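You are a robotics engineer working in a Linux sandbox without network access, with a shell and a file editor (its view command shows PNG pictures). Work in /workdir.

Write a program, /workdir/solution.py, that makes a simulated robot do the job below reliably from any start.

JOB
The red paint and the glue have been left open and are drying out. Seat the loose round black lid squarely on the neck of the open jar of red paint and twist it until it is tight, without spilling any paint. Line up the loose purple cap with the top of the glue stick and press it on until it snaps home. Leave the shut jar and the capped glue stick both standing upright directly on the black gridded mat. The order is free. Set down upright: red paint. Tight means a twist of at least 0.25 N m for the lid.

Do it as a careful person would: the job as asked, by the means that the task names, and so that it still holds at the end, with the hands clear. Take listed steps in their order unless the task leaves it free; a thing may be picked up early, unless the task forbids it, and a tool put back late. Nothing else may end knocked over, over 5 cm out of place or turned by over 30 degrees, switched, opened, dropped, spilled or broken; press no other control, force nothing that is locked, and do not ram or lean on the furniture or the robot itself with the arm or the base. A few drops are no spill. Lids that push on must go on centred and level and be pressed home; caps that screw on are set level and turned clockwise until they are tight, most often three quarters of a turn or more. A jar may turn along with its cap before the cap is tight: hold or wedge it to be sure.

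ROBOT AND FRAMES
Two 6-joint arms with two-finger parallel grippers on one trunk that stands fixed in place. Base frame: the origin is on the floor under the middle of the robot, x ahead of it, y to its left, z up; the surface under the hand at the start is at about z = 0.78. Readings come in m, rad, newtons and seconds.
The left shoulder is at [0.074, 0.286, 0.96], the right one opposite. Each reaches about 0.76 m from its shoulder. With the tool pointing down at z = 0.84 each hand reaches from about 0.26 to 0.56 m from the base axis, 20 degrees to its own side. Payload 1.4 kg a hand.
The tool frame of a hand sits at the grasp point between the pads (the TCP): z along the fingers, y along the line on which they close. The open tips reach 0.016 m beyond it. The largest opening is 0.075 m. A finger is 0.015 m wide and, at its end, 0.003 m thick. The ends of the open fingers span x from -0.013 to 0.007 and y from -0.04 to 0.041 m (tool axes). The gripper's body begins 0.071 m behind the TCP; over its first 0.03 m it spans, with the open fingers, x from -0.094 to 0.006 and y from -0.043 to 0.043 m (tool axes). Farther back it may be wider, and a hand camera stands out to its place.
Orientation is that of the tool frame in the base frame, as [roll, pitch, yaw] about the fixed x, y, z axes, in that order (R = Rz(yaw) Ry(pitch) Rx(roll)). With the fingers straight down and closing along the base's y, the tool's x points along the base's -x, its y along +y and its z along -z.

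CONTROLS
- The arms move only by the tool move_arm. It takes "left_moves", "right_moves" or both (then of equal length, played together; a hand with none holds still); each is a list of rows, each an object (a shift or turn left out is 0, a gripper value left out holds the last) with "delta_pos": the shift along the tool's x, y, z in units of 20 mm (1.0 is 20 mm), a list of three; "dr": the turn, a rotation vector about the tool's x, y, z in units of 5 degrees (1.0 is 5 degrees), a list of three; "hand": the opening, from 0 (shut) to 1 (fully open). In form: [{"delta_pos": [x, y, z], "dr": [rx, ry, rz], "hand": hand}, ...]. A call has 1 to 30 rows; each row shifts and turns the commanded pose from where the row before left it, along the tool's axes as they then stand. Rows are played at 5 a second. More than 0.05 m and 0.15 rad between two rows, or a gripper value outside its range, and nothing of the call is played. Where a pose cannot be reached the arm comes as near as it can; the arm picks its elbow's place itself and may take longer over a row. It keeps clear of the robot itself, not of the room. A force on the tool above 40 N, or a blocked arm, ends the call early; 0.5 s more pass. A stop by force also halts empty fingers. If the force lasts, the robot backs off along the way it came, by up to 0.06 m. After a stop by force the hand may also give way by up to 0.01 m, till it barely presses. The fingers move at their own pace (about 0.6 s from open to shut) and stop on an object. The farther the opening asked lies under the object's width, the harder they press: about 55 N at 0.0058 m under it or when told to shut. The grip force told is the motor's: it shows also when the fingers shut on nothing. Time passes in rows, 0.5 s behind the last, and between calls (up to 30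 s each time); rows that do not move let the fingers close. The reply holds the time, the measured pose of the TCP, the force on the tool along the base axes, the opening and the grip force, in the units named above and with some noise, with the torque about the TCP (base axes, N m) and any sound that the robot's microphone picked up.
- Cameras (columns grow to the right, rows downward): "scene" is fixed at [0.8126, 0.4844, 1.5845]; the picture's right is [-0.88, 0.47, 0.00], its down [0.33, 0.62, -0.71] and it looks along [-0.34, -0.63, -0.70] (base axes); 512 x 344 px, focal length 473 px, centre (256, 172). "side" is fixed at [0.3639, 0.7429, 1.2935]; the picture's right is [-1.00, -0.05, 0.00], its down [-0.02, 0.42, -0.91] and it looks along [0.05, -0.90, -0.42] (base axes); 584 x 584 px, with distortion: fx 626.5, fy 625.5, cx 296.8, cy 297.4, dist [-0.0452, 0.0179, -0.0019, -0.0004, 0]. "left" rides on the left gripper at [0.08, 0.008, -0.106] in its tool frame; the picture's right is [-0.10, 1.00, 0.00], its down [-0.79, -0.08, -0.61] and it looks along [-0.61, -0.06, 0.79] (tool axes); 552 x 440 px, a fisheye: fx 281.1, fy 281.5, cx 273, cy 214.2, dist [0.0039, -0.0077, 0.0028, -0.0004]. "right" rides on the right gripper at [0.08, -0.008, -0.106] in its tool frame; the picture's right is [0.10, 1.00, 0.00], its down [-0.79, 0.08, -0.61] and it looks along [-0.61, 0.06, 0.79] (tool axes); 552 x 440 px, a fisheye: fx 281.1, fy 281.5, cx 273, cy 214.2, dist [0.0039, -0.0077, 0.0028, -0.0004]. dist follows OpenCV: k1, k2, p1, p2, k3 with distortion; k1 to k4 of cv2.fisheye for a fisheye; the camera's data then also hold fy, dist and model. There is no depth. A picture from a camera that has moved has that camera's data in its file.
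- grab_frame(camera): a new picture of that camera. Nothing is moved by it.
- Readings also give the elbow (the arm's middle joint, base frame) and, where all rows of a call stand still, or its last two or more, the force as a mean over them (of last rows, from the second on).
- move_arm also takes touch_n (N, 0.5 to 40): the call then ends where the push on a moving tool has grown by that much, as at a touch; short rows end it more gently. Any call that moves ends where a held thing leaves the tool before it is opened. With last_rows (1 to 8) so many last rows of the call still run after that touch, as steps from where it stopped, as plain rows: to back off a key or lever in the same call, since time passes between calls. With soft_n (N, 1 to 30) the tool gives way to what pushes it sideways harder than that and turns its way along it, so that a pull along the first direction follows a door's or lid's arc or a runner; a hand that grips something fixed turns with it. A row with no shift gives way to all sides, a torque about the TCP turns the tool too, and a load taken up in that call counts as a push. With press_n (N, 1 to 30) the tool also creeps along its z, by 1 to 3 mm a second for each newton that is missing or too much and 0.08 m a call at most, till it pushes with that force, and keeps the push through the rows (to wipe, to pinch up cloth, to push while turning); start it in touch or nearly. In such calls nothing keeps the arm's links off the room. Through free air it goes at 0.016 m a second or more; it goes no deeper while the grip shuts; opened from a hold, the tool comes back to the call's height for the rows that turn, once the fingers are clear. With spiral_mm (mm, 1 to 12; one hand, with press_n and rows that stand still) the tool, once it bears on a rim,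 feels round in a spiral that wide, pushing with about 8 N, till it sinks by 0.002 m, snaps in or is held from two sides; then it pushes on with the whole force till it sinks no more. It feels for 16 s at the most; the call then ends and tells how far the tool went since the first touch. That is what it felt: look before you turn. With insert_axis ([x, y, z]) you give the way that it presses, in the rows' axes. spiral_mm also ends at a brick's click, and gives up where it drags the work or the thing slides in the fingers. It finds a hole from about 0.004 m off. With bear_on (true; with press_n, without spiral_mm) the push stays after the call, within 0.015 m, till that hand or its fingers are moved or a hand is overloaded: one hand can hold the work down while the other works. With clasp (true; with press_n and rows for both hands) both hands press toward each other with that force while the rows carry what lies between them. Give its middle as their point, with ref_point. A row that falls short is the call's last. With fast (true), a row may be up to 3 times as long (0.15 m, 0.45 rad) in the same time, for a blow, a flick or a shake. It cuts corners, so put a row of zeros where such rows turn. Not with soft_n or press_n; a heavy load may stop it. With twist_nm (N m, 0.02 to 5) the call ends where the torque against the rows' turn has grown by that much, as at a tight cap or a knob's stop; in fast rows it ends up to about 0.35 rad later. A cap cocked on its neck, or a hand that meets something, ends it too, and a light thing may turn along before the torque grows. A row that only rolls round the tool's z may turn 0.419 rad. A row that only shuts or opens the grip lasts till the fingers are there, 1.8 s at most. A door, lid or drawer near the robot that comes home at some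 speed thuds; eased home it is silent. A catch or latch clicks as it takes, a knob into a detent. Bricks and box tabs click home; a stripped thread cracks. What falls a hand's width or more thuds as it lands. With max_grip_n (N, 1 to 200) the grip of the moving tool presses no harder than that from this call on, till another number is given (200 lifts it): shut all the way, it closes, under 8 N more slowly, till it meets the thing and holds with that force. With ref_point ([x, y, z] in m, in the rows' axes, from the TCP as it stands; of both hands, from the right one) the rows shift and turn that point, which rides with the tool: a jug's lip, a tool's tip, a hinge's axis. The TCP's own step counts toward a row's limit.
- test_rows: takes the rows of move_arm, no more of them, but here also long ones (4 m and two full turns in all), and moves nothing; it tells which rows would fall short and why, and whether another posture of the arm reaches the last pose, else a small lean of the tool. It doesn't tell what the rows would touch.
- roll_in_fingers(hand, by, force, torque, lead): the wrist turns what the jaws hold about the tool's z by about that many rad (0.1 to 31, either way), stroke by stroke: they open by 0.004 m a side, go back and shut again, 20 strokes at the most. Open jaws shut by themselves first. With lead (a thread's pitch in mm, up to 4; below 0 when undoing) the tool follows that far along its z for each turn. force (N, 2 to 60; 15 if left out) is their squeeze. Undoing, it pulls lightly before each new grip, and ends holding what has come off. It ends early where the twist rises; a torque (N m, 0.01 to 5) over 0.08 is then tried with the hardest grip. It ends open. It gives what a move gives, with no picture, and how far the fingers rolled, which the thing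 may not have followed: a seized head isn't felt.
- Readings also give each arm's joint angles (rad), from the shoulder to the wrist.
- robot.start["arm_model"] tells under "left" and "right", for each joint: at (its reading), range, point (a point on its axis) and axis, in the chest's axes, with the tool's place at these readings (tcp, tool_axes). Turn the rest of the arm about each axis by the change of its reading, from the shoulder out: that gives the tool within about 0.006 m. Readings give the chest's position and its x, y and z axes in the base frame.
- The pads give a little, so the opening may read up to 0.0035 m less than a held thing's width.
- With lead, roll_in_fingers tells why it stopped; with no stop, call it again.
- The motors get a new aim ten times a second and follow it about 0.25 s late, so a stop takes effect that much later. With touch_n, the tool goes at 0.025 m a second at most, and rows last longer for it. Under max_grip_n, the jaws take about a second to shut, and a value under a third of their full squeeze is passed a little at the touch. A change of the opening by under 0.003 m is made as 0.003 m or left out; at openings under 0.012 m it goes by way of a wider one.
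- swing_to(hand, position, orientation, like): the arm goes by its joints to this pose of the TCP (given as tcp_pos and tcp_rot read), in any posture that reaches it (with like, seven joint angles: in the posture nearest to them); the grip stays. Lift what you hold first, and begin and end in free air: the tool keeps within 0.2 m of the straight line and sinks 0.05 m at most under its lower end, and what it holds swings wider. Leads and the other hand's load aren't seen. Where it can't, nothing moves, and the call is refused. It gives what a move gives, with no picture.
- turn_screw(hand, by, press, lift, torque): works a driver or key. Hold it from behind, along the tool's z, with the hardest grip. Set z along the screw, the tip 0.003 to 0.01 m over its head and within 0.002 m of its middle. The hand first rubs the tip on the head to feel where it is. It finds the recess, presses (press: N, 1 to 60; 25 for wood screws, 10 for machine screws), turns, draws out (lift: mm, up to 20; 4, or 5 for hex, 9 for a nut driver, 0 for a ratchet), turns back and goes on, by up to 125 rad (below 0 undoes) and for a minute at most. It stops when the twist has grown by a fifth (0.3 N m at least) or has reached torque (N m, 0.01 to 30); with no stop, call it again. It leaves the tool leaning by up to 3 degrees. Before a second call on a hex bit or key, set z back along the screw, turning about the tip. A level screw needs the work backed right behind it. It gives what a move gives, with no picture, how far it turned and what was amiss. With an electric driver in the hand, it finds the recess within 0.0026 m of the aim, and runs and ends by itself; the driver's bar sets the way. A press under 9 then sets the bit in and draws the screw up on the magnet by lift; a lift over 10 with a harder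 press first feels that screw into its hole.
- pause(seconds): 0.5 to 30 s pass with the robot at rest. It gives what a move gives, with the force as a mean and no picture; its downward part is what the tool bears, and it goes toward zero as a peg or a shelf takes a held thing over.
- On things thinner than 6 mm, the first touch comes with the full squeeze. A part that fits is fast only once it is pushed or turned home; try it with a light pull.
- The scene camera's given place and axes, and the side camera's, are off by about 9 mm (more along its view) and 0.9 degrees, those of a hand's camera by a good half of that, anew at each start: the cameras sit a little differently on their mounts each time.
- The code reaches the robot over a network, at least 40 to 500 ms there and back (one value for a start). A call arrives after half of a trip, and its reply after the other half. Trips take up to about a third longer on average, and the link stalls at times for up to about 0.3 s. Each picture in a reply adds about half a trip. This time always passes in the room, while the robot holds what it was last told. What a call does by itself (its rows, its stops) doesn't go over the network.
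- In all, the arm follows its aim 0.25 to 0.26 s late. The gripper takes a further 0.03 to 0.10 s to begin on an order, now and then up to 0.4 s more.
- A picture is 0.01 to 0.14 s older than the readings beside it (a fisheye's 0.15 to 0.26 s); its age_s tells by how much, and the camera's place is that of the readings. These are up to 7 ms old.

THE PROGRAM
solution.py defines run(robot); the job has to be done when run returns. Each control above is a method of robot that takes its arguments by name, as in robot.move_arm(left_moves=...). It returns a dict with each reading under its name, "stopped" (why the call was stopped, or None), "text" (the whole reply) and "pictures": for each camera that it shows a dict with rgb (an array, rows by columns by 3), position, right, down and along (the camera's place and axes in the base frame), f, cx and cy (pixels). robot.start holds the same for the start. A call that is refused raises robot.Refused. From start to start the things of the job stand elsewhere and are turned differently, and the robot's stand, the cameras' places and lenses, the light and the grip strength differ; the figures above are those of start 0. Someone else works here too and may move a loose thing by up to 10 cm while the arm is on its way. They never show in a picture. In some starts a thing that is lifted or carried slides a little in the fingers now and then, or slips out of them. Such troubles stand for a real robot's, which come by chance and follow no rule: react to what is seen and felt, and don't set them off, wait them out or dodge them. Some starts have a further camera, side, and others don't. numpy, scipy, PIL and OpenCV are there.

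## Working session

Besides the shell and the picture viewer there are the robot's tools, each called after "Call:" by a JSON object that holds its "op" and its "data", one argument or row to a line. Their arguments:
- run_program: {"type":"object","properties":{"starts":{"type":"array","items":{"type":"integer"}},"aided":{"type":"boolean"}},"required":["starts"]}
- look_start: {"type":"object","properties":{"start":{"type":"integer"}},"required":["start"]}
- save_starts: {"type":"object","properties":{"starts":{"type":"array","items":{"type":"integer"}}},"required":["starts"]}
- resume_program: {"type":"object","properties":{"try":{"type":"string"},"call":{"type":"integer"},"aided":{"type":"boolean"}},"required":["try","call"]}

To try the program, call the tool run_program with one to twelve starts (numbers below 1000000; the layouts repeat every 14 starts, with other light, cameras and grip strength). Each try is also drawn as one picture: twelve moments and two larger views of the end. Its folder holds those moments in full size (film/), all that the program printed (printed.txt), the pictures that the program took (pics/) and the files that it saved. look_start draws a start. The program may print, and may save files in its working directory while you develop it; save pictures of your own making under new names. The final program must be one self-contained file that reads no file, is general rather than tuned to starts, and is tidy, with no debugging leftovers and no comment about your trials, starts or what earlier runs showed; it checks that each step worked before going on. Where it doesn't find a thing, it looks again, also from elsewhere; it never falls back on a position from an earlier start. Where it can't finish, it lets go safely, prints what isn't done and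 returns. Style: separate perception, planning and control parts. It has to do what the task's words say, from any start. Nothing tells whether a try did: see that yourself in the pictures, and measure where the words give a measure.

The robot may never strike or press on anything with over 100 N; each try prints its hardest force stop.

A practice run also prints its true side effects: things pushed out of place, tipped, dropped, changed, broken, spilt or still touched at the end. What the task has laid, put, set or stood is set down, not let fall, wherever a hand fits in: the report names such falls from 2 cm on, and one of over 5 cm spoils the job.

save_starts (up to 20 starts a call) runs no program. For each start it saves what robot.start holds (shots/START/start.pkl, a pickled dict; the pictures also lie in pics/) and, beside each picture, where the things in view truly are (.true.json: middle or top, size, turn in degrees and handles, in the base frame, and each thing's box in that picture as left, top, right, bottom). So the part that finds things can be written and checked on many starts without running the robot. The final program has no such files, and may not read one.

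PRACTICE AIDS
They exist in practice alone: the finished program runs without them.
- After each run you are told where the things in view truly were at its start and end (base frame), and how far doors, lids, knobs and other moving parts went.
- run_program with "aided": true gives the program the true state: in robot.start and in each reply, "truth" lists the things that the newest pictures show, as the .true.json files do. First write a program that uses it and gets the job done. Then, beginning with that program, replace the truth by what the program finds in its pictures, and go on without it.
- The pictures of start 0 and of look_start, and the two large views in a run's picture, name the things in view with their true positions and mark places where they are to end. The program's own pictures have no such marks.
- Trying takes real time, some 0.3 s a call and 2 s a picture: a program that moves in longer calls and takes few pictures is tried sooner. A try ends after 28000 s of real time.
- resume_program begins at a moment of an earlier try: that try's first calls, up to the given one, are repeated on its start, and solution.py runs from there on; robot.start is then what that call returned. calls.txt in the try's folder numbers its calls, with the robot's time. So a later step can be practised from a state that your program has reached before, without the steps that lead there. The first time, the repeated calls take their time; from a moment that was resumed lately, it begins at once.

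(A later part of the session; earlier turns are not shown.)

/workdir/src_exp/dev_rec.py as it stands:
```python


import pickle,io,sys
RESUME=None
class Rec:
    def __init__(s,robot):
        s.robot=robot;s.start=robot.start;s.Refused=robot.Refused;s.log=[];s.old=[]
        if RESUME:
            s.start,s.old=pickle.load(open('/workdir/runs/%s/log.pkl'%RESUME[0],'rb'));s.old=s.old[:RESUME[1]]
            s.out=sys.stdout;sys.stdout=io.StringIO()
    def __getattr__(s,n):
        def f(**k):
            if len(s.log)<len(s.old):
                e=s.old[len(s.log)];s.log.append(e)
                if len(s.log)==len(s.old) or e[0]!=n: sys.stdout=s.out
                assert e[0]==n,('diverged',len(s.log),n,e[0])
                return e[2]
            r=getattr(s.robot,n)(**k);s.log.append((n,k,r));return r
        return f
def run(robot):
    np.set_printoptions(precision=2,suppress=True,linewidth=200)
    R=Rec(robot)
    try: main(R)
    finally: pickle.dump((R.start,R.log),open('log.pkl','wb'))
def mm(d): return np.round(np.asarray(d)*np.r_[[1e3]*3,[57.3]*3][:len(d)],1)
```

```bash
cd /workdir; cat src/p1b.py
```

```text
Fit = collections.namedtuple("Fit", "pose support")


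def confirm(picture, shape, guess, others, expected, level):
    """The fit of a resting thing if the picture shows it near the guess, else None.

    Where the thing is expected, less evidence will do than for a new find. Unless it rests level, it may lean any way."""
    rise = np.r_[UP, cross(guess[:3, 3] - picture.T[:3, 3], UP)]
    height, lean = (np.sqrt(rise @ picture.doubt @ rise + 0.0002 ** 2), 0.01) if level else (0.002, 0.1)
    T, hits, share = fit_pose(picture, shape, guess, (0.01, 0.01, height, lean, lean), (14, 9, 5, 3, 2, 1.5), others)
    colour, in_view = agreement(picture, shape, T, others)
    if expected:
        enough = 0.15 if hits >= 60 else 0.22 if colour > 0.85 else 0.5 if shape.plain and colour < 0.8 else 0.3
        shown = hits >= 15 and share > enough and colour > 0.4 and in_view > 0.3
    else:
        count, enough = (20, 0.62) if shape.plain else (30, 0.4)
        shown = hits >= count and share > enough and colour > 0.5 and in_view > 0.55
    return Fit(T, hits * (1 if level else 0.75)) if shown else None


def shows_hollow(picture, shape, T, others):
    """Whether the upper end of a lid or cap is its open one, which is far darker than its rim; None if this view can't tell."""
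    eye = apply(inv(T), picture.T[:3, 3])
    if np.linalg.norm(eye) > 0.2 or not 0.45 < unit(eye)[2] < 0.92 or agreement(picture, shape, T, others)[1] < 0.9:
        return None
    angles = np.arctan2(eye[1], eye[0]) + np.linspace(-0.7, 0.7, 9)
    near_rim = np.c_[np.cos(angles), np.sin(angles), 0 * angles] * shape.radius

    def brightness(out, up):
        points = near_rim * np.reshape(out, (-1, 1, 1)) + UP * shape.height * np.reshape(up, (-1, 1, 1))
        return sample(picture.gray, picture.project(apply(T, points)))

    inside, wall = np.median(brightness([-0.3, -0.45, -0.6], 1)), np.median(brightness(1, [0.4, 0.6, 0.8]))
    return inside < min(wall, 0.25 * np.median(brightness(np.linspace(0.75, 1, 6), 1).max(0)))


def gripped_at(picture, shape, T, aside, others):
    """The pose of a thing that still stands near T, squeezed between pads that close along aside."""
    return fit_pose(picture, shape, T, (0.0015, 0.0005, 0.0004, 0.003, 0.003), (5, 3, 2, 1.5), others, aside)[0]


def slid_to(picture, shape, T, aside, others):
    """A held thing's new pose if the picture clearly shows that it has slid or tipped between the pads, else None."""
    stayed = fit_pose(picture, shape, T, (0.0004, 0.0004, 0.0004, 0.003, 0.005), (2, 1.5), others, aside)
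    fits = [fit_pose(picture, shape, T, (0.003, 0.0003, 0.003, 0.002, pitch), (14, 9, 5, 3, 2, 1.5), others, aside)
            for pitch in (0.01, 0.12)]
    moved = fits[fits[1][1] > 1.2 * fits[0][1] + 5]
    return moved[0] if moved[1] > 1.6 * stayed[1] + 12 else None


class Ground:
    """A map of where the table and the mat look bare, by the vote of all pictures."""

    CELL = 0.005
    CORNER = np.array([0.1, -0.7])
    CLUTTER_HEIGHT = 0.045

    def __init__(self, mat):
        self.mat = mat
        xy = self.CORNER + np.stack(np.indices((190, 280)), -1) * self.CELL
        self.cells = np.dstack([xy, self.height(xy)])
        self.on_mat, self.on_table = self.inset(xy) > 0.008, self.inset(xy) < -0.012
        self.votes, self.bare_votes = np.zeros((2, 190, 280))
        self.free = np.zeros((190, 280), np.float32)

    def inset(self, points):
        """How far inside the mat's rim these points lie."""
        return (MAT_HALF - np.abs((points[..., :2] - self.mat[:2, 3]) @ self.mat[:2, :2])).min(-1)

    def height(self, points):
        return np.where(self.inset(points) > 0, MAT_Z, TABLE_Z)

    def learn(self, picture, things):
        """Bare table shows as wood, bare mat as one dark tone between its lines; the job's things don't count as clutter."""
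        uv, offset = picture.project(self.cells), picture.T[:3, 3] - self.cells
        steepness = offset[..., 2] / np.linalg.norm(offset, axis=-1)
        detail = np.minimum(steepness ** 2 / offset[..., 2], 4)
        seen = sample(picture.clear_of(things), uv) > 0.99
        table, mat = seen & self.on_table, seen & self.on_mat & (detail > 1.5) & (steepness > 0.45) & picture.locked
        bare = sample(np.float32((woodness(picture) > 0.45) & (picture.colours.sum(-1) < 0.4)), uv) > 0.9
        if mat.sum() > 100:
            rgb = sample(cv2.morphologyEx(cv2.GaussianBlur(picture.rgb, (0, 0), 0.6), cv2.MORPH_OPEN, np.ones((5, 5))), uv)[mat]
            tone = np.c_[rgb.mean(1), rgb[:, :2] - rgb[:, 2:]]
            tone -= np.median(tone, 0)
            bare[mat] = (tone[:, 0] < 40) & (np.abs(tone[:, 1:]).max(1) < 10)
        weight = detail ** 2 * (table | (mat & (mat.sum() > 100)))
        self.votes += weight
        self.bare_votes += weight * bare
        clutter = (self.on_mat | self.on_table) & (self.bare_votes <= self.votes * np.where(self.on_mat, 0.6, 0.25))
        for shape, T in things:
            clutter &= shape.distance(T, self.cells) > 0.02
        specks = cv2.boxFilter(clutter.astype(np.uint8), -1, (3, 3), normalize=False) < 4
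        self.free = cv2.distanceTransform(np.uint8(specks | ~clutter), cv2.DIST_L2, 5) * self.CELL

    def forget(self, point, radius):
        """Let the next pictures outvote the earlier ones round this point."""
        near = np.linalg.norm(self.cells[..., :2] - point[:2], axis=-1) < radius
        for votes in (self.bare_votes, self.votes):
            votes[near] *= 0.01

    def room(self, points):
        """The level distance from these points to the nearest clutter."""
        return sample(self.free, ((points[..., :2] - self.CORNER) / self.CELL)[..., ::-1])


class Thing:
    """A thing of the job and the pose it was last seen in."""

    def __init__(self, name, shape):
        self.name, self.shape = name, shape
        self.pose, self.lost, self.held = None, True, False
        self.strayed = False        # once lost from sight, it may lean or lie until it has been taken again
        self.tumbled = False        # and from then on it is watched for being inverted
        self.inverted = self.closed = False
        self.seen_from, self.times_moved = np.inf, 0

    def seen_at(self, T, eye):
        """Take a new pose, unless it is a distant glimpse that only bears out a closer look."""
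        distance = np.linalg.norm(T[:3, 3] - eye)
        middle = UP * self.shape.height / 2
        if not self.lost and self.shape.plain and T[:3, 2] @ self.pose[:3, 2] < -0.7:
            T = self.shape.end_for_end(T)
        if self.lost or distance < max(0.25, self.seen_from) or np.linalg.norm(apply(T - self.pose, middle)) > 0.025 * distance:
            self.pose, self.lost, self.seen_from = T, False, distance

    def point(self, height):
        return apply(self.pose, UP * height)

    @property
    def upright(self):
        return self.pose[2, 2] > 0.995

    @property
    def lying(self):
        return abs(self.pose[2, 2]) < 0.2

    @property
    def perched(self):
        """Whether it sits loosely on its base."""
        return not self.held and self.pose[2, 3] > TABLE_Z + 0.04

    @property
    def grip_height(self):
        return self.shape.grip_height

    @property
    def width(self):
        return 2 * np.interp(self.grip_height, self.shape.z[1:-1], self.shape.r[1:-1])


class Scene:
    """What is known of the table: the mat, the things of the job and the clutter."""

    def __init__(self, mat):
        self.mat, self.ground = mat, Ground(mat)
        self.jar, self.stick = Thing("paint jar", JAR), Thing("glue stick", STICK)
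        self.lid, self.cap = Thing("lid", LID), Thing("cap", CAP)
        self.things = [self.jar, self.stick, self.lid, self.cap]
        self.perches = {self.lid: (self.jar, LID_START), self.cap: (self.stick, 0.068)}
        cells = self.ground.cells.reshape(-1, 3)
        self.places = cells[(cells[:, 0] > 0.17) & (cells[:, 0] < 0.72) & (np.abs(cells[:, 1]) < 0.5)]

    def known(self, but=()):
        return [(t.shape, t.pose) for t in self.things if t.pose is not None and t not in but]

    def stack(self, thing):
        """The thing, and the base that it sits on if it does."""
        return [thing, self.perches[thing][0]] if thing in self.perches and thing.perched else [thing]

    def standing(self, point):
        return pose(np.eye(3), [point[0], point[1], float(self.ground.height(point))])

    def resting(self, shape, T):
        """Pose T let down onto the ground: on the foot or on the side, whichever is nearer."""
        foot = self.standing(T[:3, 3])
        return foot if T[2, 2] > 0.5 else raised(foot, shape.radius) @ pose(rot(np.pi / 2 * unit(cross(UP, T[:3, 2]))), 0)

    def locate(self, picture, thing):
        """Renew the pose of a loose thing from this picture. Returns whether the picture shows it."""
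        others, fits = [(t.shape, t.pose) for t in self.things if t is not thing and not t.lost], []
        if not thing.lost:
            level = thing.upright or thing.lying
            guess = self.resting(thing.shape, thing.pose) if level and not thing.perched else thing.pose
            fits.append(confirm(picture, thing.shape, guess, others, True, level))
            if not any(fits):
                colour, in_view = agreement(picture, thing.shape, thing.pose, others)
                if in_view < 0.6:
                    return False
                if colour < 0.35:
                    self.lose(thing)
        if not any(fits) or thing.strayed:
            fits += [confirm(picture, thing.shape, guess, others, False, level) for guess, level in self.guesses(picture, thing, others)]
        if not any(fits):
            return False
        thing.seen_at(max(filter(None, fits), key=lambda fit: fit.support).pose, picture.T[:3, 3])
        if thing.tumbled and thing in self.perches:
            hollow = thing.upright and shows_hollow(picture, thing.shape, thing.pose, others)
            thing.inverted = thing.inverted if hollow is None else hollow
        return True

    def guesses(self, picture, thing, others):
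        """Poses in which this picture may show a thing that is not where it was, each with whether it rests level."""
        shape = thing.shape
        standing = [self.standing(place) for place in search(picture, shape, self.places, others)]
        found = [(T, True) for T in standing] + [(T, False) for T in standing[:1] if thing.strayed]
        base, height = self.perches.get(thing, (None, 0))
        if base is not None and not base.lost:
            perch = base.pose @ pose(np.eye(3), UP * height)
            found += [(perch, True)] if agreement(picture, shape, perch, others)[0] > 0.6 else []
        if thing.strayed and shape in PURPLE_MIDDLE:
            lying = [pose(rot(UP * a) @ rot([0, np.pi / 2, 0]), place + UP * shape.radius) @ pose(np.eye(3), -UP * PURPLE_MIDDLE[shape])
                     for place in search(picture, CAP, self.places, others) for a in np.radians(np.arange(0, 360, 22.5))]
            found += [(T, True) for T in sorted(lying, key=lambda T: -agreement(picture, shape, T, others)[0])[:5]]
        return found

    def lose(self, thing):
        thing.lost = thing.strayed = thing.tumbled = True
        self.ground.forget(thing.point(0), 0.13)

    def update(self, picture):
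        """Learn from a picture. Returns the loose things that it shows."""
        shown = [t for t in self.things if not t.held and self.locate(picture, t)]
        self.ground.learn(picture, self.known())
        return shown

    def join(self, base, top, shape):
        """From now on the two are one thing of this shape."""
        self.things.remove(top)
        base.shape, base.closed = shape, True

    def top_shows(self, picture, top):
        """Whether the picture shows the top sitting on its base."""
        base, height = self.perches[top]
        seat = base.pose @ pose(np.eye(3), UP * height)
        return agreement(picture, top.shape, seat, self.known([base, top]))[0] > 0.4
```

```bash
cd /workdir; sed -n 338,380p src/p1.py; cat src/p2.py
```

```text
    strength = np.linalg.norm(rgb[:, 5:-3] - rgb[:, 3:-5], axis=-1) + np.linalg.norm(rgb[:, 6:-2] - rgb[:, 2:-6], axis=-1) / 2
    index = np.arange(len(uv))
    score = np.minimum(strength, 60) + 0.1 * strength
    for mine, theirs, window in ((sides[0], sides[1], slice(0, -8)), (sides[1], sides[0], slice(8, None))):
        like = likeness(colours[:, window], np.where(mine == OTHER, theirs, mine)[:, None])
        score *= np.where((mine == OTHER)[:, None], np.maximum(1 - like, 0.4), like)
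    score[:, 1:-1] *= (strength[:, 1:-1] >= strength[:, 2:]) & (strength[:, 1:-1] >= strength[:, :-2])
    score[:, [0, -1]] = 0
    best = np.clip((score / (1 + (steps[4:-4] / reach) ** 2)).argmax(1), 1, score.shape[1] - 2)
    a, b, c = (strength[index, best + k] for k in (-1, 0, 1))
    offset = steps[4:-4][best] + 0.25 * (a - c) / np.minimum(a - 2 * b + c, -1e-6)
    found = uv + normal * offset[:, None]
    good = (score[index, best] > 8) & (sample(picture.clear, found) > 0.99)
    return points[good], found[good], normal[good], len(uv)


def grid_lines():
    """Points on the mat's grid lines between the crossings, and the direction across each line."""
    points, across = [], []
    for f in (0.25, 0.5, 0.75):
        for i in range(-6, 7):
            points += [(i, j + f, 0) for j in range(-9, 9)]
            across += [(1, 0, 0)] * 18
        for j in range(-9, 10):
            points += [(i + f, j, 0) for i in range(-6, 6)]
            across += [(0, 1, 0)] * 12
    return np.array(points) * GRID_PITCH, np.array(across, float)


GRID_POINTS, GRID_ACROSS = grid_lines()


def ridges(picture):
    """How much each pixel looks like a thin bright line on a dark ground."""
    fine = cv2.GaussianBlur(picture.gray, (0, 0), 0.8)
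    dark = cv2.erode(fine, np.ones((7, 7))) < 120
    return (fine - cv2.GaussianBlur(picture.gray, (0, 0), 2.5)) * dark * picture.clear


def match_grid(picture, ridge, T, mat, share):
    """Find the grid lines within a share of their pitch of where camera pose T and mat pose mat put them."""
    points, across = apply(mat, GRID_POINTS), GRID_ACROSS @ mat[:3, :3].T
    uv = picture.project(points, T)


# ---------------------------------------------------------------- arm model

JOINTS = [0, 1, 3, 4, 5, 6]     # of the seven angles read, the third is fixed


def tool_axes(azimuth, tilt):
    """Fingers down and closing level, leaning by tilt so that they point toward the azimuth."""
    return rot([0, 0, azimuth]) @ rot([0, -tilt, 0]) @ np.diag([-1.0, 1.0, -1.0])


class Kinematics:
    """The arm as its motors read it: a yaw, three pitches, a yaw and a roll."""

    def __init__(self, start, hand):
        model, chest = start["arm_model"][hand], np.array(start["chest position"])
        self.home, self.limits = np.array(model["at"])[JOINTS], np.array(model["range"])[JOINTS]
        self.axes, self.points = unit(np.array(model["axis"])[JOINTS]), np.array(model["point"])[JOINTS] + chest
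        self.home_tool = pose(orthonormal(np.array(model["tool_axes"]).T), np.array(model["tcp"]) + chest)
        self.square = np.array([0, 0, 1.5, 0, np.pi / 2, 0])
        self.square_chain = _, axes, points = self.chain(self.square)
        along = np.linalg.lstsq(np.c_[axes[4], -axes[5]], points[5] - points[4], rcond=None)[0]
        self.square_wrist = points[4] + axes[4] * along[0]

    def chain(self, q):
        """The tool's pose, and each joint's axis and a point on it."""
        R, p, axes, points = np.eye(3), np.zeros(3), [], []
        for axis, point, angle in zip(self.axes, self.points, q - self.home):
            axes.append(R @ axis)
            points.append(R @ point + p)
            R = R @ rot(axis * angle)
            p = points[-1] - R @ point
        return pose(R, p) @ self.home_tool, np.array(axes), np.array(points)

    def tool(self, q):
        return self.chain(q)[0]

    def joints(self, T):
        """The joint angles for tool pose T with the elbow up, or None beyond the arm's length."""
        tool, axes, points = self.square_chain
        motion = T @ inv(tool)
        wrist = apply(motion, self.square_wrist) - points[0]
        yaw = np.arctan2(wrist[1], wrist[0])
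        back = rot([0, 0, -yaw])
        R, wrist = back @ motion[:3, :3], back @ wrist + points[0]

        def flat(v):
            return complex(v[0], -v[2])

        def angle(axis, a, b):
            return np.arctan2(axis @ cross(a, b), a @ b)

        pitch = np.angle(flat(cross(axes[3], R @ axes[5]) * (cross(axes[3], axes[5]) @ axes[4])) / flat(axes[4]))
        span = flat(wrist - points[1]) - flat(self.square_wrist - points[3]) * np.exp(1j * pitch)
        upper, fore = flat(points[2] - points[1]), flat(points[3] - points[2])
        cosine = (abs(span) ** 2 - abs(upper) ** 2 - abs(fore) ** 2) / (2 * abs(upper) * abs(fore))
        if abs(cosine) > 1:
            return None
        elbow = np.arccos(cosine) - np.angle(fore / upper)
        shoulder = np.angle(span / (upper + fore * np.exp(1j * elbow)))
        R = rot([0, -pitch, 0]) @ R
        swing = angle(axes[4], axes[5], R @ axes[5])
        roll = angle(axes[5], axes[4], rot(-swing * axes[4]) @ R @ axes[4])
        bend = np.angle(np.exp(1j * (pitch - shoulder - elbow)))
        return self.square + [yaw * np.sign(axes[0][2]), shoulder, elbow, bend, swing, roll]

    def margin(self, q):
        """How far the joints are from their limits, in rad."""
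        return -1.0 if q is None else min((q - self.limits[:, 0]).min(), (self.limits[:, 1] - q).min())

    def weight_torques(self, q):
        """Roughly, what the arm's own weight puts on its three pitch joints."""
        tool, axes, p = self.chain(q)
        centres = np.array([(p[1] + p[2]) / 2, (p[2] + p[3]) / 2, p[3], p[5], (p[5] + tool[:3, 3]) / 2])
        weights = 9.81 * np.array([1.4, 1.0, 0.4, 0.4, 0.7])
        return np.array([axes[j] @ cross(UP, weights[j - 1:] @ (centres[j - 1:] - p[j])) for j in (1, 2, 3)])


class Calibration:
    """Where a hand and its camera truly are for given joint readings, learned from the mat's grid.

    The state holds the joints' zero errors, the arm's shift and lean against the mat, the camera's turn on the hand,
    the joints' sag under load, and a last part for what the newest picture showed beyond all that."""

    ZERO, STAND, TURN, SAG, LOCAL = slice(0, 6), slice(6, 12), slice(12, 15), slice(15, 18), slice(18, 24)
    SPREAD = np.r_[0.01, 0.02, 0.025, 0.04, 0.03, 0.04, 0.02, 0.02, 0.005, 0.004, 0.012, 1e-4, [0.006] * 3,
                   0.001, 0.002, 0.004, [0.0007] * 3, [0.003] * 3]
    PLAY = np.array([2.4, 0.4, 0.2, 0.2, 1.0, 0.3]) * 1e-3      # half of each gear's backlash, rad

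    def __init__(self, kinematics, mount):
        self.kinematics, self.mount = kinematics, mount
        self.x, self.P = np.zeros(24), np.diag(self.SPREAD ** 2)
        self.slack, self.last_seen = np.zeros((2, 6))

    def moved(self, change):
        """Keep track of which flank each gear lies on."""
        self.slack = np.clip(self.slack + change, -self.PLAY, self.PLAY)

    def bend(self, q, x):
        """How far each joint truly stands from its reading."""
        return x[self.ZERO] - self.slack + np.r_[0, x[self.SAG] * self.kinematics.weight_torques(q), 0, 0]

    def stand(self, x):
        shoulder = pose(np.eye(3), self.kinematics.points[0])
        return nudged(shoulder, x[self.STAND]) @ inv(shoulder)

    def tool(self, q, x=None):
        x = self.x if x is None else x
        return nudged(self.stand(x) @ self.kinematics.tool(q + self.bend(q, x)), x[self.LOCAL])

    def camera(self, q, x=None):
        x = self.x if x is None else x
        return self.tool(q, x) @ pose(rot(x[self.TURN]), 0) @ self.mount

    def joints(self, T):
        """The readings at which the tool truly has pose T, or None."""
        true = self.kinematics.joints(inv(self.stand(self.x)) @ nudged(T, -self.x[self.LOCAL]))
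        return None if true is None else true - self.bend(true - self.x[self.ZERO], self.x)

    def sensitivity(self, q):
        camera = self.camera(q)
        return jacobian(lambda d: difference(self.camera(q, self.x + d), camera), len(self.x))[1]

    def observe(self, picture, q, mat):
        """Learn from the grid in a picture taken at readings q, and give the picture its true pose."""
        kept = np.ones(len(self.x))
        kept[self.LOCAL], self.last_seen = 0.7 * np.exp(-np.abs(q - self.last_seen).max() / 0.5), q
        self.x, self.P = kept * self.x, np.outer(kept, kept) * self.P + np.diag((1 - kept ** 2) * self.SPREAD ** 2)
        picture.T, S = self.camera(q), self.sensitivity(q)
        found = pose_from_grid(picture, mat, S @ self.P @ S.T)
        if found is not None:
            T, H = found
            before, prior = self.x.copy(), np.linalg.inv(self.P)
            for _ in range(3):
                S = self.sensitivity(q)
                self.P = np.linalg.inv(prior + S.T @ H @ S)
                self.x = self.x + self.P @ (S.T @ H @ difference(T, self.camera(q)) + prior @ (before - self.x))
        picture.T, picture.locked, picture.doubt = self.camera(q), found is not None, S @ self.P @ S.T
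```

```bash
cd /workdir; cat src/p3.py
```

```text
# ---------------------------------------------------------------- planning

GRIP = np.array([0.002, 0.0, 0.007])      # the point between the pads that takes a thing, in the tool frame
WIDEST = 0.075
RAISED = np.array([0.0, 0.25, 1.3, 1.45, np.pi / 2, 0.0])
MIDDLE = np.array([0.36, 0.0, TABLE_Z])   # where both hands reach with ease
HOLD_TILT, HOLD_HEIGHT = np.radians(-40), 0.023
TURN_TILT, TURN_FROM, TURN_TO, TURN_OPENING = np.radians(61), np.radians(14), np.radians(-22), 0.06
TOUCH = 100.0                             # the cost of a way on which something would be touched

Transfer = collections.namedtuple("Transfer", "arm tilt pick foot put")
Edge = collections.namedtuple("Edge", "height play")    # where a top may be caught, and how far off it still gets past
JAR_RIM, GLUE_TOP, STICK_NECK = Edge(JAR.height, 0.001), Edge(STICK.height, 0.0013), Edge(0.0715, 0.0005)


def grasp_pose(point, azimuth, tilt):
    R = tool_axes(azimuth, tilt)
    return pose(R, point - R @ GRIP)


def widest_tilts(point):
    """The tilts between which a hand that grips at this point keeps its body and its camera off the table."""
    height = point[2] - TABLE_Z
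    return -0.48 - 9 * height, 0.72 + 7 * height


def putting(shape, upright, foot, on_side):
    """For a held thing that is upright at that tilt: the grip point and tilt to put it down, and the lean it is left with."""
    wanted = upright - np.copysign(np.pi / 2, upright) * on_side
    point = foot + UP * (shape.radius if on_side else shape.grip_height)
    tilt = np.clip(wanted, *widest_tilts(point))
    return point, tilt, abs(tilt - wanted)


def stand_off(T):
    """The pose from which the hand goes in to a grasp."""
    return raised(T @ pose(np.eye(3), [0, 0, -0.035]), 0.015)


def turned(T, centre, angle):
    """T turned about the upright through centre."""
    return pose(rot(UP * angle), centre) @ pose(np.eye(3), -centre) @ T


def between_pads(grasp):
    """A round thing's pose in the tool frame once the closing pads have centred it and set it parallel to themselves."""
    axis = grasp[:3, 2]
    return pose(rot(cross(axis, unit(axis * [1, 0, 1]))) @ grasp[:3, :3], grasp[:3, 3] * [1, 0, 1])


def over_point(arm, point, turn):
    """Joint readings with the hand as upright as it gets at this point, turned by so much from straight out; or None."""
    azimuth = np.arctan2(*(point - arm.kinematics.points[0])[1::-1]) + turn
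    for tilt in np.radians(np.arange(0, 60, 4)):
        q = arm.calibration.joints(grasp_pose(point, azimuth, tilt))
        if arm.kinematics.margin(q) > 0.1 and q[2] > 0.8:
            return q
    return None


def opening_for(thing):
    return min(WIDEST, thing.width + 0.022)


@functools.cache
def hand_balls(gap_mm):
    """Balls (x, y, z, radius) that cover the fingers, the gripper and the camera, in the tool frame."""
    rows = [(9, 2, 2, 4), (2, -6, 2, 5), (-8, -11, 1, 6), (-20, -16, -1, 8), (-33, -27, -2, 9), (-49, -52, -4, 11),
            (-66, -84, -5, 12)]
    balls = [(x, side * (gap_mm / 2 + r), z, r) for z, first, last, r in rows for side in (-1, 1)
             for x in np.linspace(first, last, 1 + int((last - first) / (1.1 * r)))]
    balls += [(x, y, -82, 13) for x in np.linspace(-83, -5, 5) for y in (-32, -11, 11, 32)]
    balls += [(-44, 0, z, 33) for z in range(-105, -200, -22)]
    balls += [(x, 0, -120, 8) for x in range(-10, 70, 13)] + [(86, 0, -116, 20)]
    return np.array(balls) / 1000


def body_balls(arm, q, gap, T=None):
    """Balls that cover the hand, the wrist and the forearm, in the base frame."""
    tool, axes, points = arm.kinematics.chain(q)
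    T = arm.calibration.tool(q) if T is None else T
    wrist = points[5] + axes[5] * ((points[4] - points[5]) @ axes[5])
    motor = wrist + 0.07 * axes[4] * np.sign(axes[4] @ (wrist - points[3]))
    links = apply(T @ inv(tool), np.vstack([motor, wrist, np.linspace(points[3], points[2], 7)]))
    hand = hand_balls(round(gap * 1000))
    return np.vstack([np.c_[apply(T, hand[:, :3]), hand[:, 3]], np.c_[links, np.full(len(links), 0.047)]])


def thing_balls(shape, T):
    """Small balls along a thing's rims and round its middle."""
    ring = np.array([(np.cos(a), np.sin(a), 0) for a in np.arange(10) * np.pi / 5]) * (shape.radius - 0.003)
    return np.c_[apply(T, np.vstack([ring + UP * z for z in np.linspace(0.003, shape.height - 0.003, 3)])), np.full(30, 0.003)]


def between(a, b):
    """The least distance between two sets of balls."""
    return (cdist(a[:, :3], b[:, :3]) - a[:, 3:] - b[:, 3]).min()


def shortfall(value, wanted):
    return max(0.0, 1 - value / wanted) ** 2


class Planner:
    """Chooses arms, grasps, places and ways that keep the hands clear of the table and of all that is on it."""

    def __init__(self, scene, arms):
        self.scene, self.arms, self.shunned = scene, arms, []

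    def shun(self):
        """From now on, prefer poses other than the ones that the hands are in."""
        self.shunned += [(arm, arm.tool) for arm in self.arms]

    def room(self, balls, but):
        """The least distance from these balls to a known thing."""
        return min(((shape.distance(T, balls[:, :3]) - balls[:, 3]).min() for shape, T in self.scene.known(but)), default=1)

    def crowding(self, balls, but=()):
        """A cost for how near these balls come to anything; infinite where they would touch a known thing."""
        ground, low = self.scene.ground, balls[:, 2] - balls[:, 3]
        above, room = low - ground.height(balls), self.room(balls, but)
        if above.min() < 0 or room < 0.002:
            return np.inf
        clutter = np.hypot(ground.room(balls), np.maximum(balls[:, 2] - TABLE_Z - ground.CLUTTER_HEIGHT, 0)) - balls[:, 3]
        return (6 * shortfall(room, 0.03) + 2 * shortfall(max(clutter.min(), -0.005), 0.015)
                + 2 * shortfall(above[balls[:, 3] > 0.01].min(initial=1), 0.015))

    def cost(self, arm, poses, gap, but=()):
        """The cost of the worst of these tool poses, of which the first is a grasp; infinite if one can't be taken."""
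        worst = 0.0
        for T in poses:
            q = arm.calibration.joints(T)
            margin = arm.kinematics.margin(q)
            if margin < 0.08 or q[2] < 0.65:
                return np.inf
            strain = 2 * shortfall(margin, 0.3) + 3 * shortfall(q[2] - 0.65, 0.45)
            sight = np.c_[np.linspace((T @ arm.calibration.mount)[:3, 3], apply(poses[0], GRIP), 12), np.zeros(12)]
            blindness = 3 * shortfall(self.room(sight, but), 0.015)
            worst = max(worst, strain + blindness + self.crowding(body_balls(arm, q, gap, T), but))
        nearness = [difference(T, poses[0]) / np.repeat([0.1, 0.25], 3) for other, T in self.shunned if other is arm]
        return worst + sum(np.exp(-d @ d) for d in nearness)

    def azimuth(self, arm, point, attitudes, gap, but):
        """The cost of the best direction from which to grasp at a point with each of these turns and tilts, and that direction."""
        radial = np.arctan2(*(point - arm.kinematics.points[0])[1::-1])
        best = (np.inf, radial)
        for offset in sorted(np.radians(np.arange(-75, 76, 15)), key=abs):
            if 0.5 * offset ** 2 < best[0]:
                poses = [grasp_pose(point, radial + offset + turn, tilt) for turn, tilt in attitudes]
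                poses += [stand_off(poses[-1]), raised(poses[-1], 0.025)]
                best = min(best, (0.5 * offset ** 2 + self.cost(arm, poses, gap, but), radial + offset))
        return best

    def grips(self, thing, on_side):
        """Ways to take a thing: the cost, the arm, its azimuth and tilt, and the tilt at which the thing is then upright."""
        point, gap = thing.point(thing.grip_height), opening_for(thing)
        heading = np.arctan2(thing.pose[1, 2], thing.pose[0, 2])
        for arm in self.arms:
            if arm.load is thing:
                yield 0.0, arm, None, None, arm.tilt
            elif thing.lying and not thing.held:
                for azimuth, way in ((heading, 1), (heading + np.pi, -1)):
                    for tilt in -way * np.radians(np.arange(-33, 46, 6)):
                        T = grasp_pose(point, azimuth, tilt)
                        cost = self.cost(arm, [T, stand_off(T), raised(T, 0.025)], gap, [thing])
                        yield cost + tilt ** 2, arm, azimuth, tilt, tilt + way * np.pi / 2
            elif not thing.held:
                for tilt in widest_tilts(point) if on_side else np.radians(np.arange(8, 60, 6)):
                    cost, azimuth = self.azimuth(arm, point, [(0, tilt)], gap, self.scene.stack(thing))
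                    yield cost + 2 * tilt ** 2, arm, azimuth, tilt, tilt

    def transfer(self, thing, feet, base=None, sweep=0.0, on_side=False):
        """How best to take a thing to one of these places, perhaps on a base; None if there is no way.

        There the hand can turn by sweep either way; a thing that is laid on its side can be stood up from there."""
        best = (np.inf, None)
        topple = np.pi / 2 - thing.shape.topple if on_side else thing.shape.topple
        for pick_cost, arm, pick, tilt, upright in sorted(self.grips(thing, on_side), key=lambda grip: grip[0]):
            for extra, foot in feet:
                point, put_tilt, lean = putting(thing.shape, upright, foot, on_side)
                cost = pick_cost + extra + 3 * lean
                if cost < best[0] and lean < 0.45 * topple:
                    attitudes = [(0, later) for later in widest_tilts(point) if on_side]
                    attitudes += [(turn, put_tilt) for turn in np.unique(np.linspace(-sweep, sweep, 5))]
                    put_cost, put = self.azimuth(arm, point, attitudes, opening_for(thing), [thing, base])
                    if cost + put_cost < best[0]:
                        best = (cost + put_cost, Transfer(arm, tilt, pick, foot, put))
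        return best[1]

    def free_places(self, thing, on_mat, near, count=8):
        """The best few places to stand a thing, on the mat or on the table, each with its cost."""
        ground = self.scene.ground
        places = ground.cells[::2, ::2].reshape(-1, 3)
        inset = (ground.inset(places) if on_mat else -ground.inset(places)) - thing.shape.radius
        room = ground.room(places) - thing.shape.radius
        for shape, T in self.scene.known([thing]):
            room = np.minimum(room, shape.distance(T, places) - thing.shape.radius - 0.02)
        reach = np.min([np.linalg.norm(places[:, :2] - arm.kinematics.points[0, :2], axis=1) for arm in self.arms], 0)
        cost = (5 * np.maximum(1 - room / 0.05, 0) ** 2 + 5 * np.linalg.norm(places[:, :2] - near[:2], axis=1)
                + 10 * np.maximum(reach - 0.5, 0))
        cost[(inset < 0.036) | (room < 0.005) | (places[:, 0] < 0.32)] = np.inf
        found = []
        while len(found) < count and np.isfinite(cost.min()):
            found.append((cost.min(), places[cost.argmin()]))
            cost[np.linalg.norm(places - found[-1][1], axis=1) < 0.035] = np.inf
        return found

    def two_hands(self, jar, foot):
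        """The cost of the best way for one hand to hold the jar at this place while the other turns its lid, and that way."""
        best = (np.inf, None)
        for holder, turner in (self.arms, self.arms[::-1]):
            for azimuth in holder.side * np.radians(np.arange(40, 101, 10)):
                hold = grasp_pose(foot + UP * HOLD_HEIGHT, azimuth, HOLD_TILT)
                turns = [grasp_pose(foot + UP * jar.grip_height, azimuth + a, TURN_TILT) for a in (TURN_TO, 0, TURN_FROM)]
                cost = (self.cost(holder, [hold, stand_off(hold)], WIDEST, [jar])
                        + self.cost(turner, turns + [stand_off(turns[0]), stand_off(turns[2])], TURN_OPENING, [jar]))
                if cost < best[0]:
                    best = (cost, (holder, turner, azimuth))
        return best

    def path_cost(self, arm, path, gap, load=None):
        """How crowded the worst point of this joint path is, the other arm included; TOUCH and more if it is blocked."""
        other = next(a for a in self.arms if a is not arm)
        obstacle, costs = body_balls(other, other.q, other.gap), []
        for q in path:
            T = arm.calibration.tool(q)
            balls = body_balls(arm, q, gap, T)
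            if load is not None:
                balls = np.vstack([balls, thing_balls(load.shape, T @ arm.grasp)])
            apart = between(balls, obstacle)
            costs.append(np.inf if apart < 0 else self.crowding(balls, [load]) + 6 * shortfall(apart, 0.03))
        return min(max(costs), TOUCH) + 3 * np.isinf(costs).sum()

    def route(self, arm, goal, gap):
        """The cost of the best way for an empty hand, drawn up as far as the things in between need, and its joint waypoints."""
        best = (np.inf, None)
        for first, last in ((0, 0), (0.3, 0), (0, 0.3), (0.3, 0.3), (0.6, 0.3), (0.3, 0.6), (0.6, 0.6), (1, 1)):
            lifted = [q + part * (RAISED - q) * [0, 1, 1, 1, 1, 1] for q, part in ((arm.q, first), (goal, last)) if part]
            corners = [arm.q] + lifted + [goal]
            path = np.concatenate([np.linspace(a, b, 2 + int(np.abs(b - a).max() / 0.04))[1:] for a, b in zip(corners, corners[1:])])
            cost = 0.2 * (first + last)
            if cost < best[0]:
                cost += self.path_cost(arm, path, gap)
                best = (cost, corners[1:]) if cost < best[0] else best
        return best

    def carry_way(self, arm, goal):
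        """Tool poses through which to bring the held thing to tool pose goal, level and as low as is clear."""
        start, best = arm.tool, (TOUCH, None)
        top = max(start[2, 3], goal[2, 3])
        aside = np.cross(UP, unit(goal[:3, 3] - start[:3, 3]))
        for extra in (0, 0.02, 0.045, 0.08):
            ends = [raised(T, top + extra - T[2, 3]) for T in (start, goal)]
            for detour in (0, 0.05, -0.05, 0.1, -0.1):
                cost = 25 * extra + 4 * abs(detour)
                if cost >= best[0]:
                    continue
                middle = [nudged(ends[0], difference(ends[1], ends[0]) / 2 + np.r_[aside * detour, 0, 0, 0])] if detour else []
                corners = [start, ends[0]] + middle + [ends[1], goal]
                path = [arm.calibration.joints(T) for a, b in zip(corners, corners[1:]) for T in line(a, b, 0.02)]
                if all(arm.kinematics.margin(q) > 0.03 for q in path):
                    cost += self.path_cost(arm, path, arm.gap, arm.load)
                    best = (cost, corners[1:]) if cost < best[0] else best
        return best[1]


class Aim:
    """Where to hold a top over its base, given how unsure the eye is and where the top has been caught so far."""

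    STEP = 0.0002

    def __init__(self, aside, tilt, play):
        self.axes, self.play = level_axes(aside)[:2], play
        self.offsets = np.stack(np.indices((51, 51)) - 25, -1) * self.STEP
        self.doubt = np.array([0.0006 + 0.0007 * np.tan(min(abs(tilt), 1)), 0.0004]) + 0.3 * play
        self.still_open, self.too_low = np.ones((51, 51)), []

    def caught_at(self, offset, play):
        self.still_open *= 1 - 0.85 * np.exp(-(np.linalg.norm(self.offsets - self.axes @ offset, axis=-1) / (1.3 * play)) ** 2)

    def best(self):
        """A top that rests lower than its edge allows was misjudged along the line of sight, so as much too far ahead."""
        middle = np.array([np.mean(self.too_low or 0), 0])
        belief = (1 + (((self.offsets - middle) / self.doubt) ** 2).sum(-1) / 4) ** -3 * self.still_open
        chance = cv2.GaussianBlur(belief, (0, 0), self.play / self.STEP)
        return self.offsets[np.unravel_index(chance.argmax(), chance.shape)] @ self.axes


def line(start, end, step):
    """Poses from start to end that set out and arrive gently, no more than step apart."""
    move = difference(end, start)
    count = 2 + int(1.5 * max(np.linalg.norm(move[:3]) / step, np.linalg.norm(move[3:]) / (5 * step)))
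    return [nudged(start, move * part) for part in (1 - np.cos(np.linspace(0, np.pi, count + 1)[1:])) / 2]
```

```bash
cd /workdir; cat src/p4.py; cat src/dev_rec.py
```

```text
# ---------------------------------------------------------------- control

class Setback(Exception):
    """A step did not go as planned."""


class Arm:
    """One arm, moved to true poses and seen through its own camera."""

    STIFFNESS = np.array([80.0, 80, 80, 10, 10, 10])    # N m per rad
    TRAIL = np.array([3, 8, 7, 5, 4, 4]) * 1e-3         # how far each joint stays behind its command, rad

    def __init__(self, robot, hand):
        self.robot, self.hand = robot, hand
        self.side = 1 if hand == "left" else -1
        self.kinematics = Kinematics(robot.start, hand)
        self.read_pose(robot.start)
        self.command = self.q.copy()
        self.load = self.grasp = None       # the thing held, and its pose in the tool frame
        self.picture, self.mount_known, self.heard_snap = None, False, False
        self.finger_pictures = [Picture(robot.start["pictures"][hand])]
        self.calibration = Calibration(self.kinematics, inv(self.reading) @ self.finger_pictures[0].T)

    def take_in(self, reply):
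        before = self.q
        self.read_pose(reply)
        self.calibration.moved(self.q - before)
        self.heard_snap |= "snap" in reply["text"]

    def read_pose(self, reply):
        self.reply = reply
        self.reading = pose(Rotation.from_euler("xyz", self.read("tcp_rot")).as_matrix(), self.read("tcp_pos"))
        self.q = self.kinematics.joints(self.reading)
        if self.q is None:
            self.q = self.read("joint angles")[JOINTS]
        self.gap = float(self.read("finger_gap"))

    def read(self, name):
        return np.array(self.reply[f"{self.hand}_{name}"])

    @property
    def tool(self):
        return self.calibration.tool(self.q)

    @property
    def aside(self):
        """The line along which the fingers close."""
        return self.tool[:3, 1]

    @property
    def load_pose(self):
        return self.tool @ self.grasp

    @property
    def tilt(self):
        """The tilt of the hand at which the held thing is upright."""
        return np.arctan2(-self.grasp[0, 2], -self.grasp[2, 2])

    @property
    def load_gone(self):
        return self.load is not None and self.gap < self.load.width - 0.008

    def grab(self):
        return Picture(self.robot.grab_frame(camera=self.hand)["pictures"][self.hand])

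    def find_mount(self):
        """Try, with one more picture of the open fingers, to learn how the camera sits on the hand."""
        self.finger_pictures.append(self.grab())
        mount = mount_from_fingertips(self.finger_pictures, self.calibration.mount, self.gap)
        if mount is not None:
            self.calibration.mount, self.mount_known = mount, True

    def look(self, mat):
        self.picture = picture = self.grab()
        hide_gripper(picture, self.calibration.mount, self.gap, 3)
        self.calibration.observe(picture, self.q, mat)
        return picture

    def rows_to(self, command, last):
        """The rows that take the commanded pose from that of the last joint command to that of this one."""
        step = inv(self.kinematics.tool(last)) @ self.kinematics.tool(command)
        shift, turn = step[:3, 3], rotvec(step[:3, :3])
        if np.linalg.norm(shift) > 0.045 or np.linalg.norm(turn) > 0.14:
            return self.rows_to((last + command) / 2, last) + self.rows_to(command, (last + command) / 2)
        return [(command, {"delta_pos": (shift / 0.02).tolist(), "dr": (np.degrees(turn) / 5).tolist()})]

    def play(self, commands, opening=None):
        """Send these joint commands, one a row."""
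        steps = [step for pair in zip(commands, [self.command] + commands) for step in self.rows_to(*pair)]
        fingers = {} if opening is None else {"hand": opening / WIDEST}
        for first in range(0, len(steps), 30):
            rows = [{**row, **fingers} for _, row in steps[first:first + 30]]
            try:
                self.take_in(self.robot.move_arm(**{self.hand + "_moves": rows}))
            except self.robot.Refused as refusal:
                raise Setback(f"the {self.hand} arm refused a move: {refusal}")
            self.command = steps[first + len(rows) - 1][0]
            if self.reply["stopped"] or "out of reach" in self.reply["text"]:
                self.command = self.q.copy()
                raise Setback(f"the {self.hand} arm stopped: {self.reply['stopped'] or 'out of reach'}")
            if self.load_gone:
                raise Setback(f"the {self.load.name} slipped out of the fingers")

    def follow(self, path, opening=None, still=1):
        """Move through these joint readings, leading each joint by what it trails."""
        if any(self.kinematics.margin(q) < 0 for q in path):
            raise Setback(f"the {self.hand} arm cannot reach that far")
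        path = np.array([self.q] + list(path))
        lead = self.TRAIL * np.tanh((path[1:] - path[np.maximum(np.arange(len(path) - 1) - 2, 0)]) / 0.004)
        commands = list(path[1:] + lead)
        self.play(commands + commands[-1:] * still, opening)

    def travel(self, corners, opening=None):
        """Go through these joint waypoints, turning all joints evenly."""
        path = [self.q]
        for goal in corners:
            tools = [self.kinematics.tool(q) for q in np.linspace(path[-1], goal, 9)]
            moves = np.array([difference(a, b) for a, b in zip(tools[1:], tools)])
            length = 8 * max(np.linalg.norm(moves[:, :3], axis=1).max(), np.linalg.norm(moves[:, 3:], axis=1).max() / 4)
            parts = (1 - np.cos(np.linspace(0, np.pi, 3 + int(length / 0.019))[1:])) / 2
            path += list(path[-1] + (goal - path[-1]) * parts[:, None])
        self.follow(path[1:], opening, still=2)

    def glide(self, *corners, step=0.015, opening=None):
        """Go through these tool poses along straight lines."""
        poses = [T for a, b in zip((self.tool,) + corners, corners) for T in line(a, b, step)]
        self.follow([self.calibration.joints(T) for T in poses], opening)

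    def settle(self, T, tolerance):
        """Creep up on pose T, the last bit with the light wrist joints alone. Returns what is left, in m."""
        for _ in range(7):
            miss, goal = difference(T, self.tool), self.calibration.joints(T)
            near = np.linalg.norm(miss[:2]) < 0.0025 and abs(miss[2]) < 0.0022 and np.linalg.norm(miss[3:]) < 0.02
            push = self.command - self.q
            if goal is None or np.abs(push).max() > 0.05 or (near and np.linalg.norm(miss[:2]) < tolerance):
                break
            wanted = goal - self.q
            if near:
                weight = np.array([1, 1, 0.25])
                rates = self.twist_rates(self.q, T[:3, 3])[:3, 3:5]
                wanted = np.r_[0, 0, 0, np.linalg.lstsq(rates * weight[:, None], miss[:3] * weight, rcond=None)[0], 0]
            way = np.sign(wanted) * (np.abs(wanted) > (0.0006 if near else 0.002))
            push = np.where(way, way * np.maximum(way * push, 0.7 * self.TRAIL) + 0.55 * wanted, 0.6 * push)
            self.play([self.q + push] * 3)
        return np.linalg.norm(difference(T, self.tool)[:3])

    def relax(self):
        """Take all push off the hand."""
        self.play([(self.command + self.q) / 2, self.q, self.q])

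    def set_fingers(self, opening):
        self.play([(self.command + self.q) / 2] * 3, opening)

    def twist_rates(self, q, point):
        """How a point on the tool moves and turns with each joint."""
        _, axes, points = self.kinematics.chain(q)
        correction = self.calibration.tool(q) @ inv(self.kinematics.tool(q))
        axes, points = axes @ correction[:3, :3].T, apply(correction, points)
        return np.vstack([np.cross(axes, point - points).T, axes.T])

    def loaded(self, q, point, force, torque=0.0):
        """The command with which the soft joints, held at q, push the point down and twist it clockwise."""
        return q + self.twist_rates(q, point).T @ [0, 0, -force, 0, 0, -torque] / self.STIFFNESS

    def bear(self, force, rows=4):
        """Push the held thing straight down with this force."""
        goal = self.loaded(self.q, self.load_pose[:3, 3], force)
        self.play(list(np.linspace(self.command, goal, rows + 1)[1:]) + [goal] * 2)

    def twist_felt(self, centre):
        """The torque on the hand about the upright through centre."""
        return self.read("moment")[2] + cross(self.tool[:3, 3] - centre, self.read("ft_force"))[2]

    def carrying(self, foot, azimuth, on_side=False):
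        """The tool pose that stands the held thing on this point, or lays it there, as nearly as the hand's bulk allows."""
        shape, R = self.load.shape, tool_axes(azimuth, self.tilt)
        pitch = self.tilt - putting(shape, self.tilt, foot, on_side)[1]
        R = rot(cross(R @ self.grasp[:3, 2], UP)) @ R @ rot([0, pitch, 0])
        overhang = R @ self.grasp[:3, 2] * [1, 1, 0]
        return pose(R, foot + UP * shape.radius * abs(np.sin(pitch)) - overhang * shape.grip_height - R @ self.grasp[:3, 3])


import pickle,io,sys,time,traceback
RESUME=None
MAXCALLS=600
DROP=["cap","lid"]
class Rec:
    def __init__(s,robot):
        s.robot=robot;s.start=robot.start;s.Refused=robot.Refused;s.log=[];s.old=[]
        if RESUME:
            s.start,s.old=pickle.load(open('/workdir/runs/%s/log.pkl'%RESUME[0],'rb'));s.old=s.old[:RESUME[1]]
    def __getattr__(s,n):
        def f(**k):
            if len(s.log)<len(s.old):
                e=s.old[len(s.log)];s.log.append(e)
                assert e[0]==n,('diverged',len(s.log),n,e[0])
                return e[2]
            if _D.get('row') and n=='move_arm':
                i,h=_D.pop('row');list(k.values())[0][i]['hand']=h
            if len(s.log)>MAXCALLS: raise RuntimeError('call cap')
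            r=getattr(s.robot,n)(**k);s.log.append((n,k,r))
            x=[l for l in r['text'].split('\n') if l and not l.startswith(('t:','left','right','chest','stops so far'))]
            if n!='grab_frame' and (x or r.get('stopped')): print('   !!',len(s.log),n,r.get('stopped'),x)
            return r
        return f
def mm(d): return ' '.join('%.1f'%v for v in np.asarray(d)*np.r_[[1e3]*3,[57.3]*3][:len(d)]).join('[]')
_R=[None];_C=[];_G=[None]
_TN={'paint jar':'brick red paint jar','glue stick':'glue stick','lid':'lid','cap':'glue stick cap'}
_H={'paint jar':.029,'glue stick':.0398,'lid':.0064,'cap':.0128}
def _short(v):
    if isinstance(v,Thing): return v.name
    if isinstance(v,Arm): return v.hand
    if isinstance(v,Picture): return ''
    if isinstance(v,float): return '%.3f'%v
    if isinstance(v,np.ndarray): return str(np.round(v[:3,3] if v.ndim==2 else v,3))
    if isinstance(v,list): return '<%d>'%len(v)
    if isinstance(v,tuple): return '('+' '.join(_short(x) for x in v[:6])+')'
    return str(v)
def _wrap(cls,name,after=False):
    f=getattr(cls,name)
    def g(s,*a,**k):
        if not after: print('>',len(_R[0].log),name,*map(_short,a))
        t=time.process_time();r=f(s,*a,**k)
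        if after: print('  =',len(_R[0].log),name,_short(r),'%.1fs'%(time.process_time()-t))
        return r
    setattr(cls,name,g)
for _n in 'calibrate find reach take release move lay_down cap_glue seat_lid run_down tighten set_down bring clear_hands put_back make_space inspect tip_over lift'.split():
    if hasattr(Job,_n): _wrap(Job,_n)
_wrap(Planner,'transfer',True);_wrap(Job,'twist',True);_wrap(Scene,'top_shows',True);_wrap(Job,'push_cap',True)
_fp,_ag=fit_pose,agreement
def confirm(picture,shape,guess,others,*a,_c=confirm):
    global fit_pose,agreement
    v=[]
    def fit_pose(*a,**k): r=_fp(*a,**k);v.extend(r[1:3]);return r
    def agreement(*a,**k): r=_ag(*a,**k);v.extend(r);return r
    T=_c(picture,shape,guess,others,*a);fit_pose,agreement=_fp,_ag
    _C.append((shape,T is not None,v[-4:],guess,T));return T
def pose_from_grid(picture,mat,doubt,_f=pose_from_grid):
    r=_f(picture,mat,doubt);d=None if r is None else difference(r[0],picture.T)
    _G[0]='nolock' if r is None else 'lock %.1f/%.1f'%(1e3*np.linalg.norm(d[:3]),57.3*np.linalg.norm(d[3:]));return r
_S=['']
def slid_to(*a,_f=slid_to):
    global fit_pose
    v=[]
    def fit_pose(*a,**k): r=_fp(*a,**k);v.append(r);return r
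    T=_f(*a);fit_pose=_fp;_S[0]='%d>%d/%d%s'%(v[0][1],v[1][1],v[2][1],'' if T is None else ' SLIP %s'%mm(difference(T,a[2])));return T
def _look(s,arm,_f=Job.look):
    del _C[:];t0=time.process_time();shown=_f(s,arm);R=_R[0]
    th={t['name']:t for t in R.log[-1][2].get('truth',[])};m=[t for t in R.start.get('truth',[]) if t['name']=='glass craft mat'];o=[]
    for t in s.scene.things:
        c=[c for c in _C if c[0] is t.shape and c[2][3]>.1]
        if not c and not t.lost and not t.held: continue
        x=t.name.split()[-1]+('*' if t.held else '')+('?' if t.lost else '')+('INV' if t.inverted else '')
        for k in c[:1]+sorted([k for k in c[1:] if k[1]],key=lambda k:-k[4].support)[:2]: x+=' %s%s%d/%.0f/%.0f/%.0f'%('+' if k[1] else '-','L' if abs(k[3][2,2])<.3 else '',k[2][0],k[2][1]*100,k[2][2]*100,k[2][3]*100)
        if t.held: x+=' '+_S[0]
        if (t in shown or t.held) and m and _TN[t.name] in th:
            tr=th[_TN[t.name]];e=apply(inv(s.scene.mat),t.point(_H[t.name]))-(np.array(tr['centre'])-np.r_[m[0].get('centre',m[0].get('top'))[:2],MAT_Z])
            x+=' e%s'%mm(e)+(' t%.0f/%s'%(np.degrees(np.arccos(t.pose[2,2])),tr.get('tilt')) if t.pose[2,2]<.9995 or tr.get('tilt') else '')
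        o.append(x)
    print('  look',len(R.log),arm.hand[0],_G[0],'|',' | '.join(o))
    return shown
Job.look=_look
def _bear(s,force,*a,_f=Arm.bear):
    _f(s,force,*a);print('  bear',len(_R[0].log),force,'z %.1f'%((s.load_pose[2,3]-TABLE_Z)*1e3),s.read('ft_force'),'gap %.1f'%(s.gap*1e3))
Arm.bear=_bear
def _settle(s,T,tol,_f=Arm.settle):
    n=len(_R[0].log);b=mm(difference(T,s.tool)[:3]);r=_f(s,T,tol);print('  settle',len(_R[0].log)-n,b,'->',mm(difference(T,s.tool)));return r
Arm.settle=_settle
def _lo(s,arm,base,edge,offset,az,_f=Job.lower_onto):
    _f(s,arm,base,edge,offset,az);A=level_axes(arm.aside)
    print('  lower',len(_R[0].log),arm.load.name,'tilt %.0f edge %.1f aim'%(np.degrees(arm.tilt),edge.height*1e3),mm(A@offset),'got',mm(A@(arm.load_pose[:3,3]-base.point(edge.height))))
Job.lower_onto=_lo
def _fm(s,_f=Arm.find_mount):
    b=s.calibration.mount;_f(s);print('  mount',s.hand,s.mount_known,mm(difference(s.calibration.mount,b)))
Arm.find_mount=_fm
_D={}
def _bring(s,arm,*a,_f=Job.bring):
    if arm.load.name in _D['todo']: _D['todo'].remove(arm.load.name);_D['armed']=True
    _f(s,arm,*a)
Job.bring=_bring
def _play(s,commands,opening=None,_f=Arm.play):
    if not _D.pop('armed',False): return _f(s,commands,opening)
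    k=int(_D['rng'].integers(2,max(3,min(len(commands)-2,26))));_D['row']=(k,min(1,(s.gap+.01)/.075));print('INJECT',s.load.name,k,len(commands))
    _f(s,commands[:k+4]);_f(s,[s.command]*4,0.0)
Arm.play=_play
def run(robot,_f=run):
    _D.update(todo=list(DROP),rng=np.random.default_rng(int(robot.start['pictures']['scene']['rgb'][::7,::7].sum())))
    np.set_printoptions(precision=2,suppress=True,linewidth=200)
    fake=type(robot).__name__=='Fake';real=sys.stdout
    if not fake: sys.stdout=open('dev.txt','w')
    R=_R[0]=Rec(robot)
    try: _f(R)
    except Exception: print(traceback.format_exc()[-1500:]);print('CRASH',traceback.format_exc()[-300:],file=real)
    finally:
        print('END',len(R.log))
        if not fake:
            pickle.dump((R.start,R.log),open('log.pkl','wb'));sys.stdout.close();sys.stdout=real
            for l in open('dev.txt'):
                if l.startswith(('Setback','Not','Done','INJECT')): print(l.strip()[:110])
```

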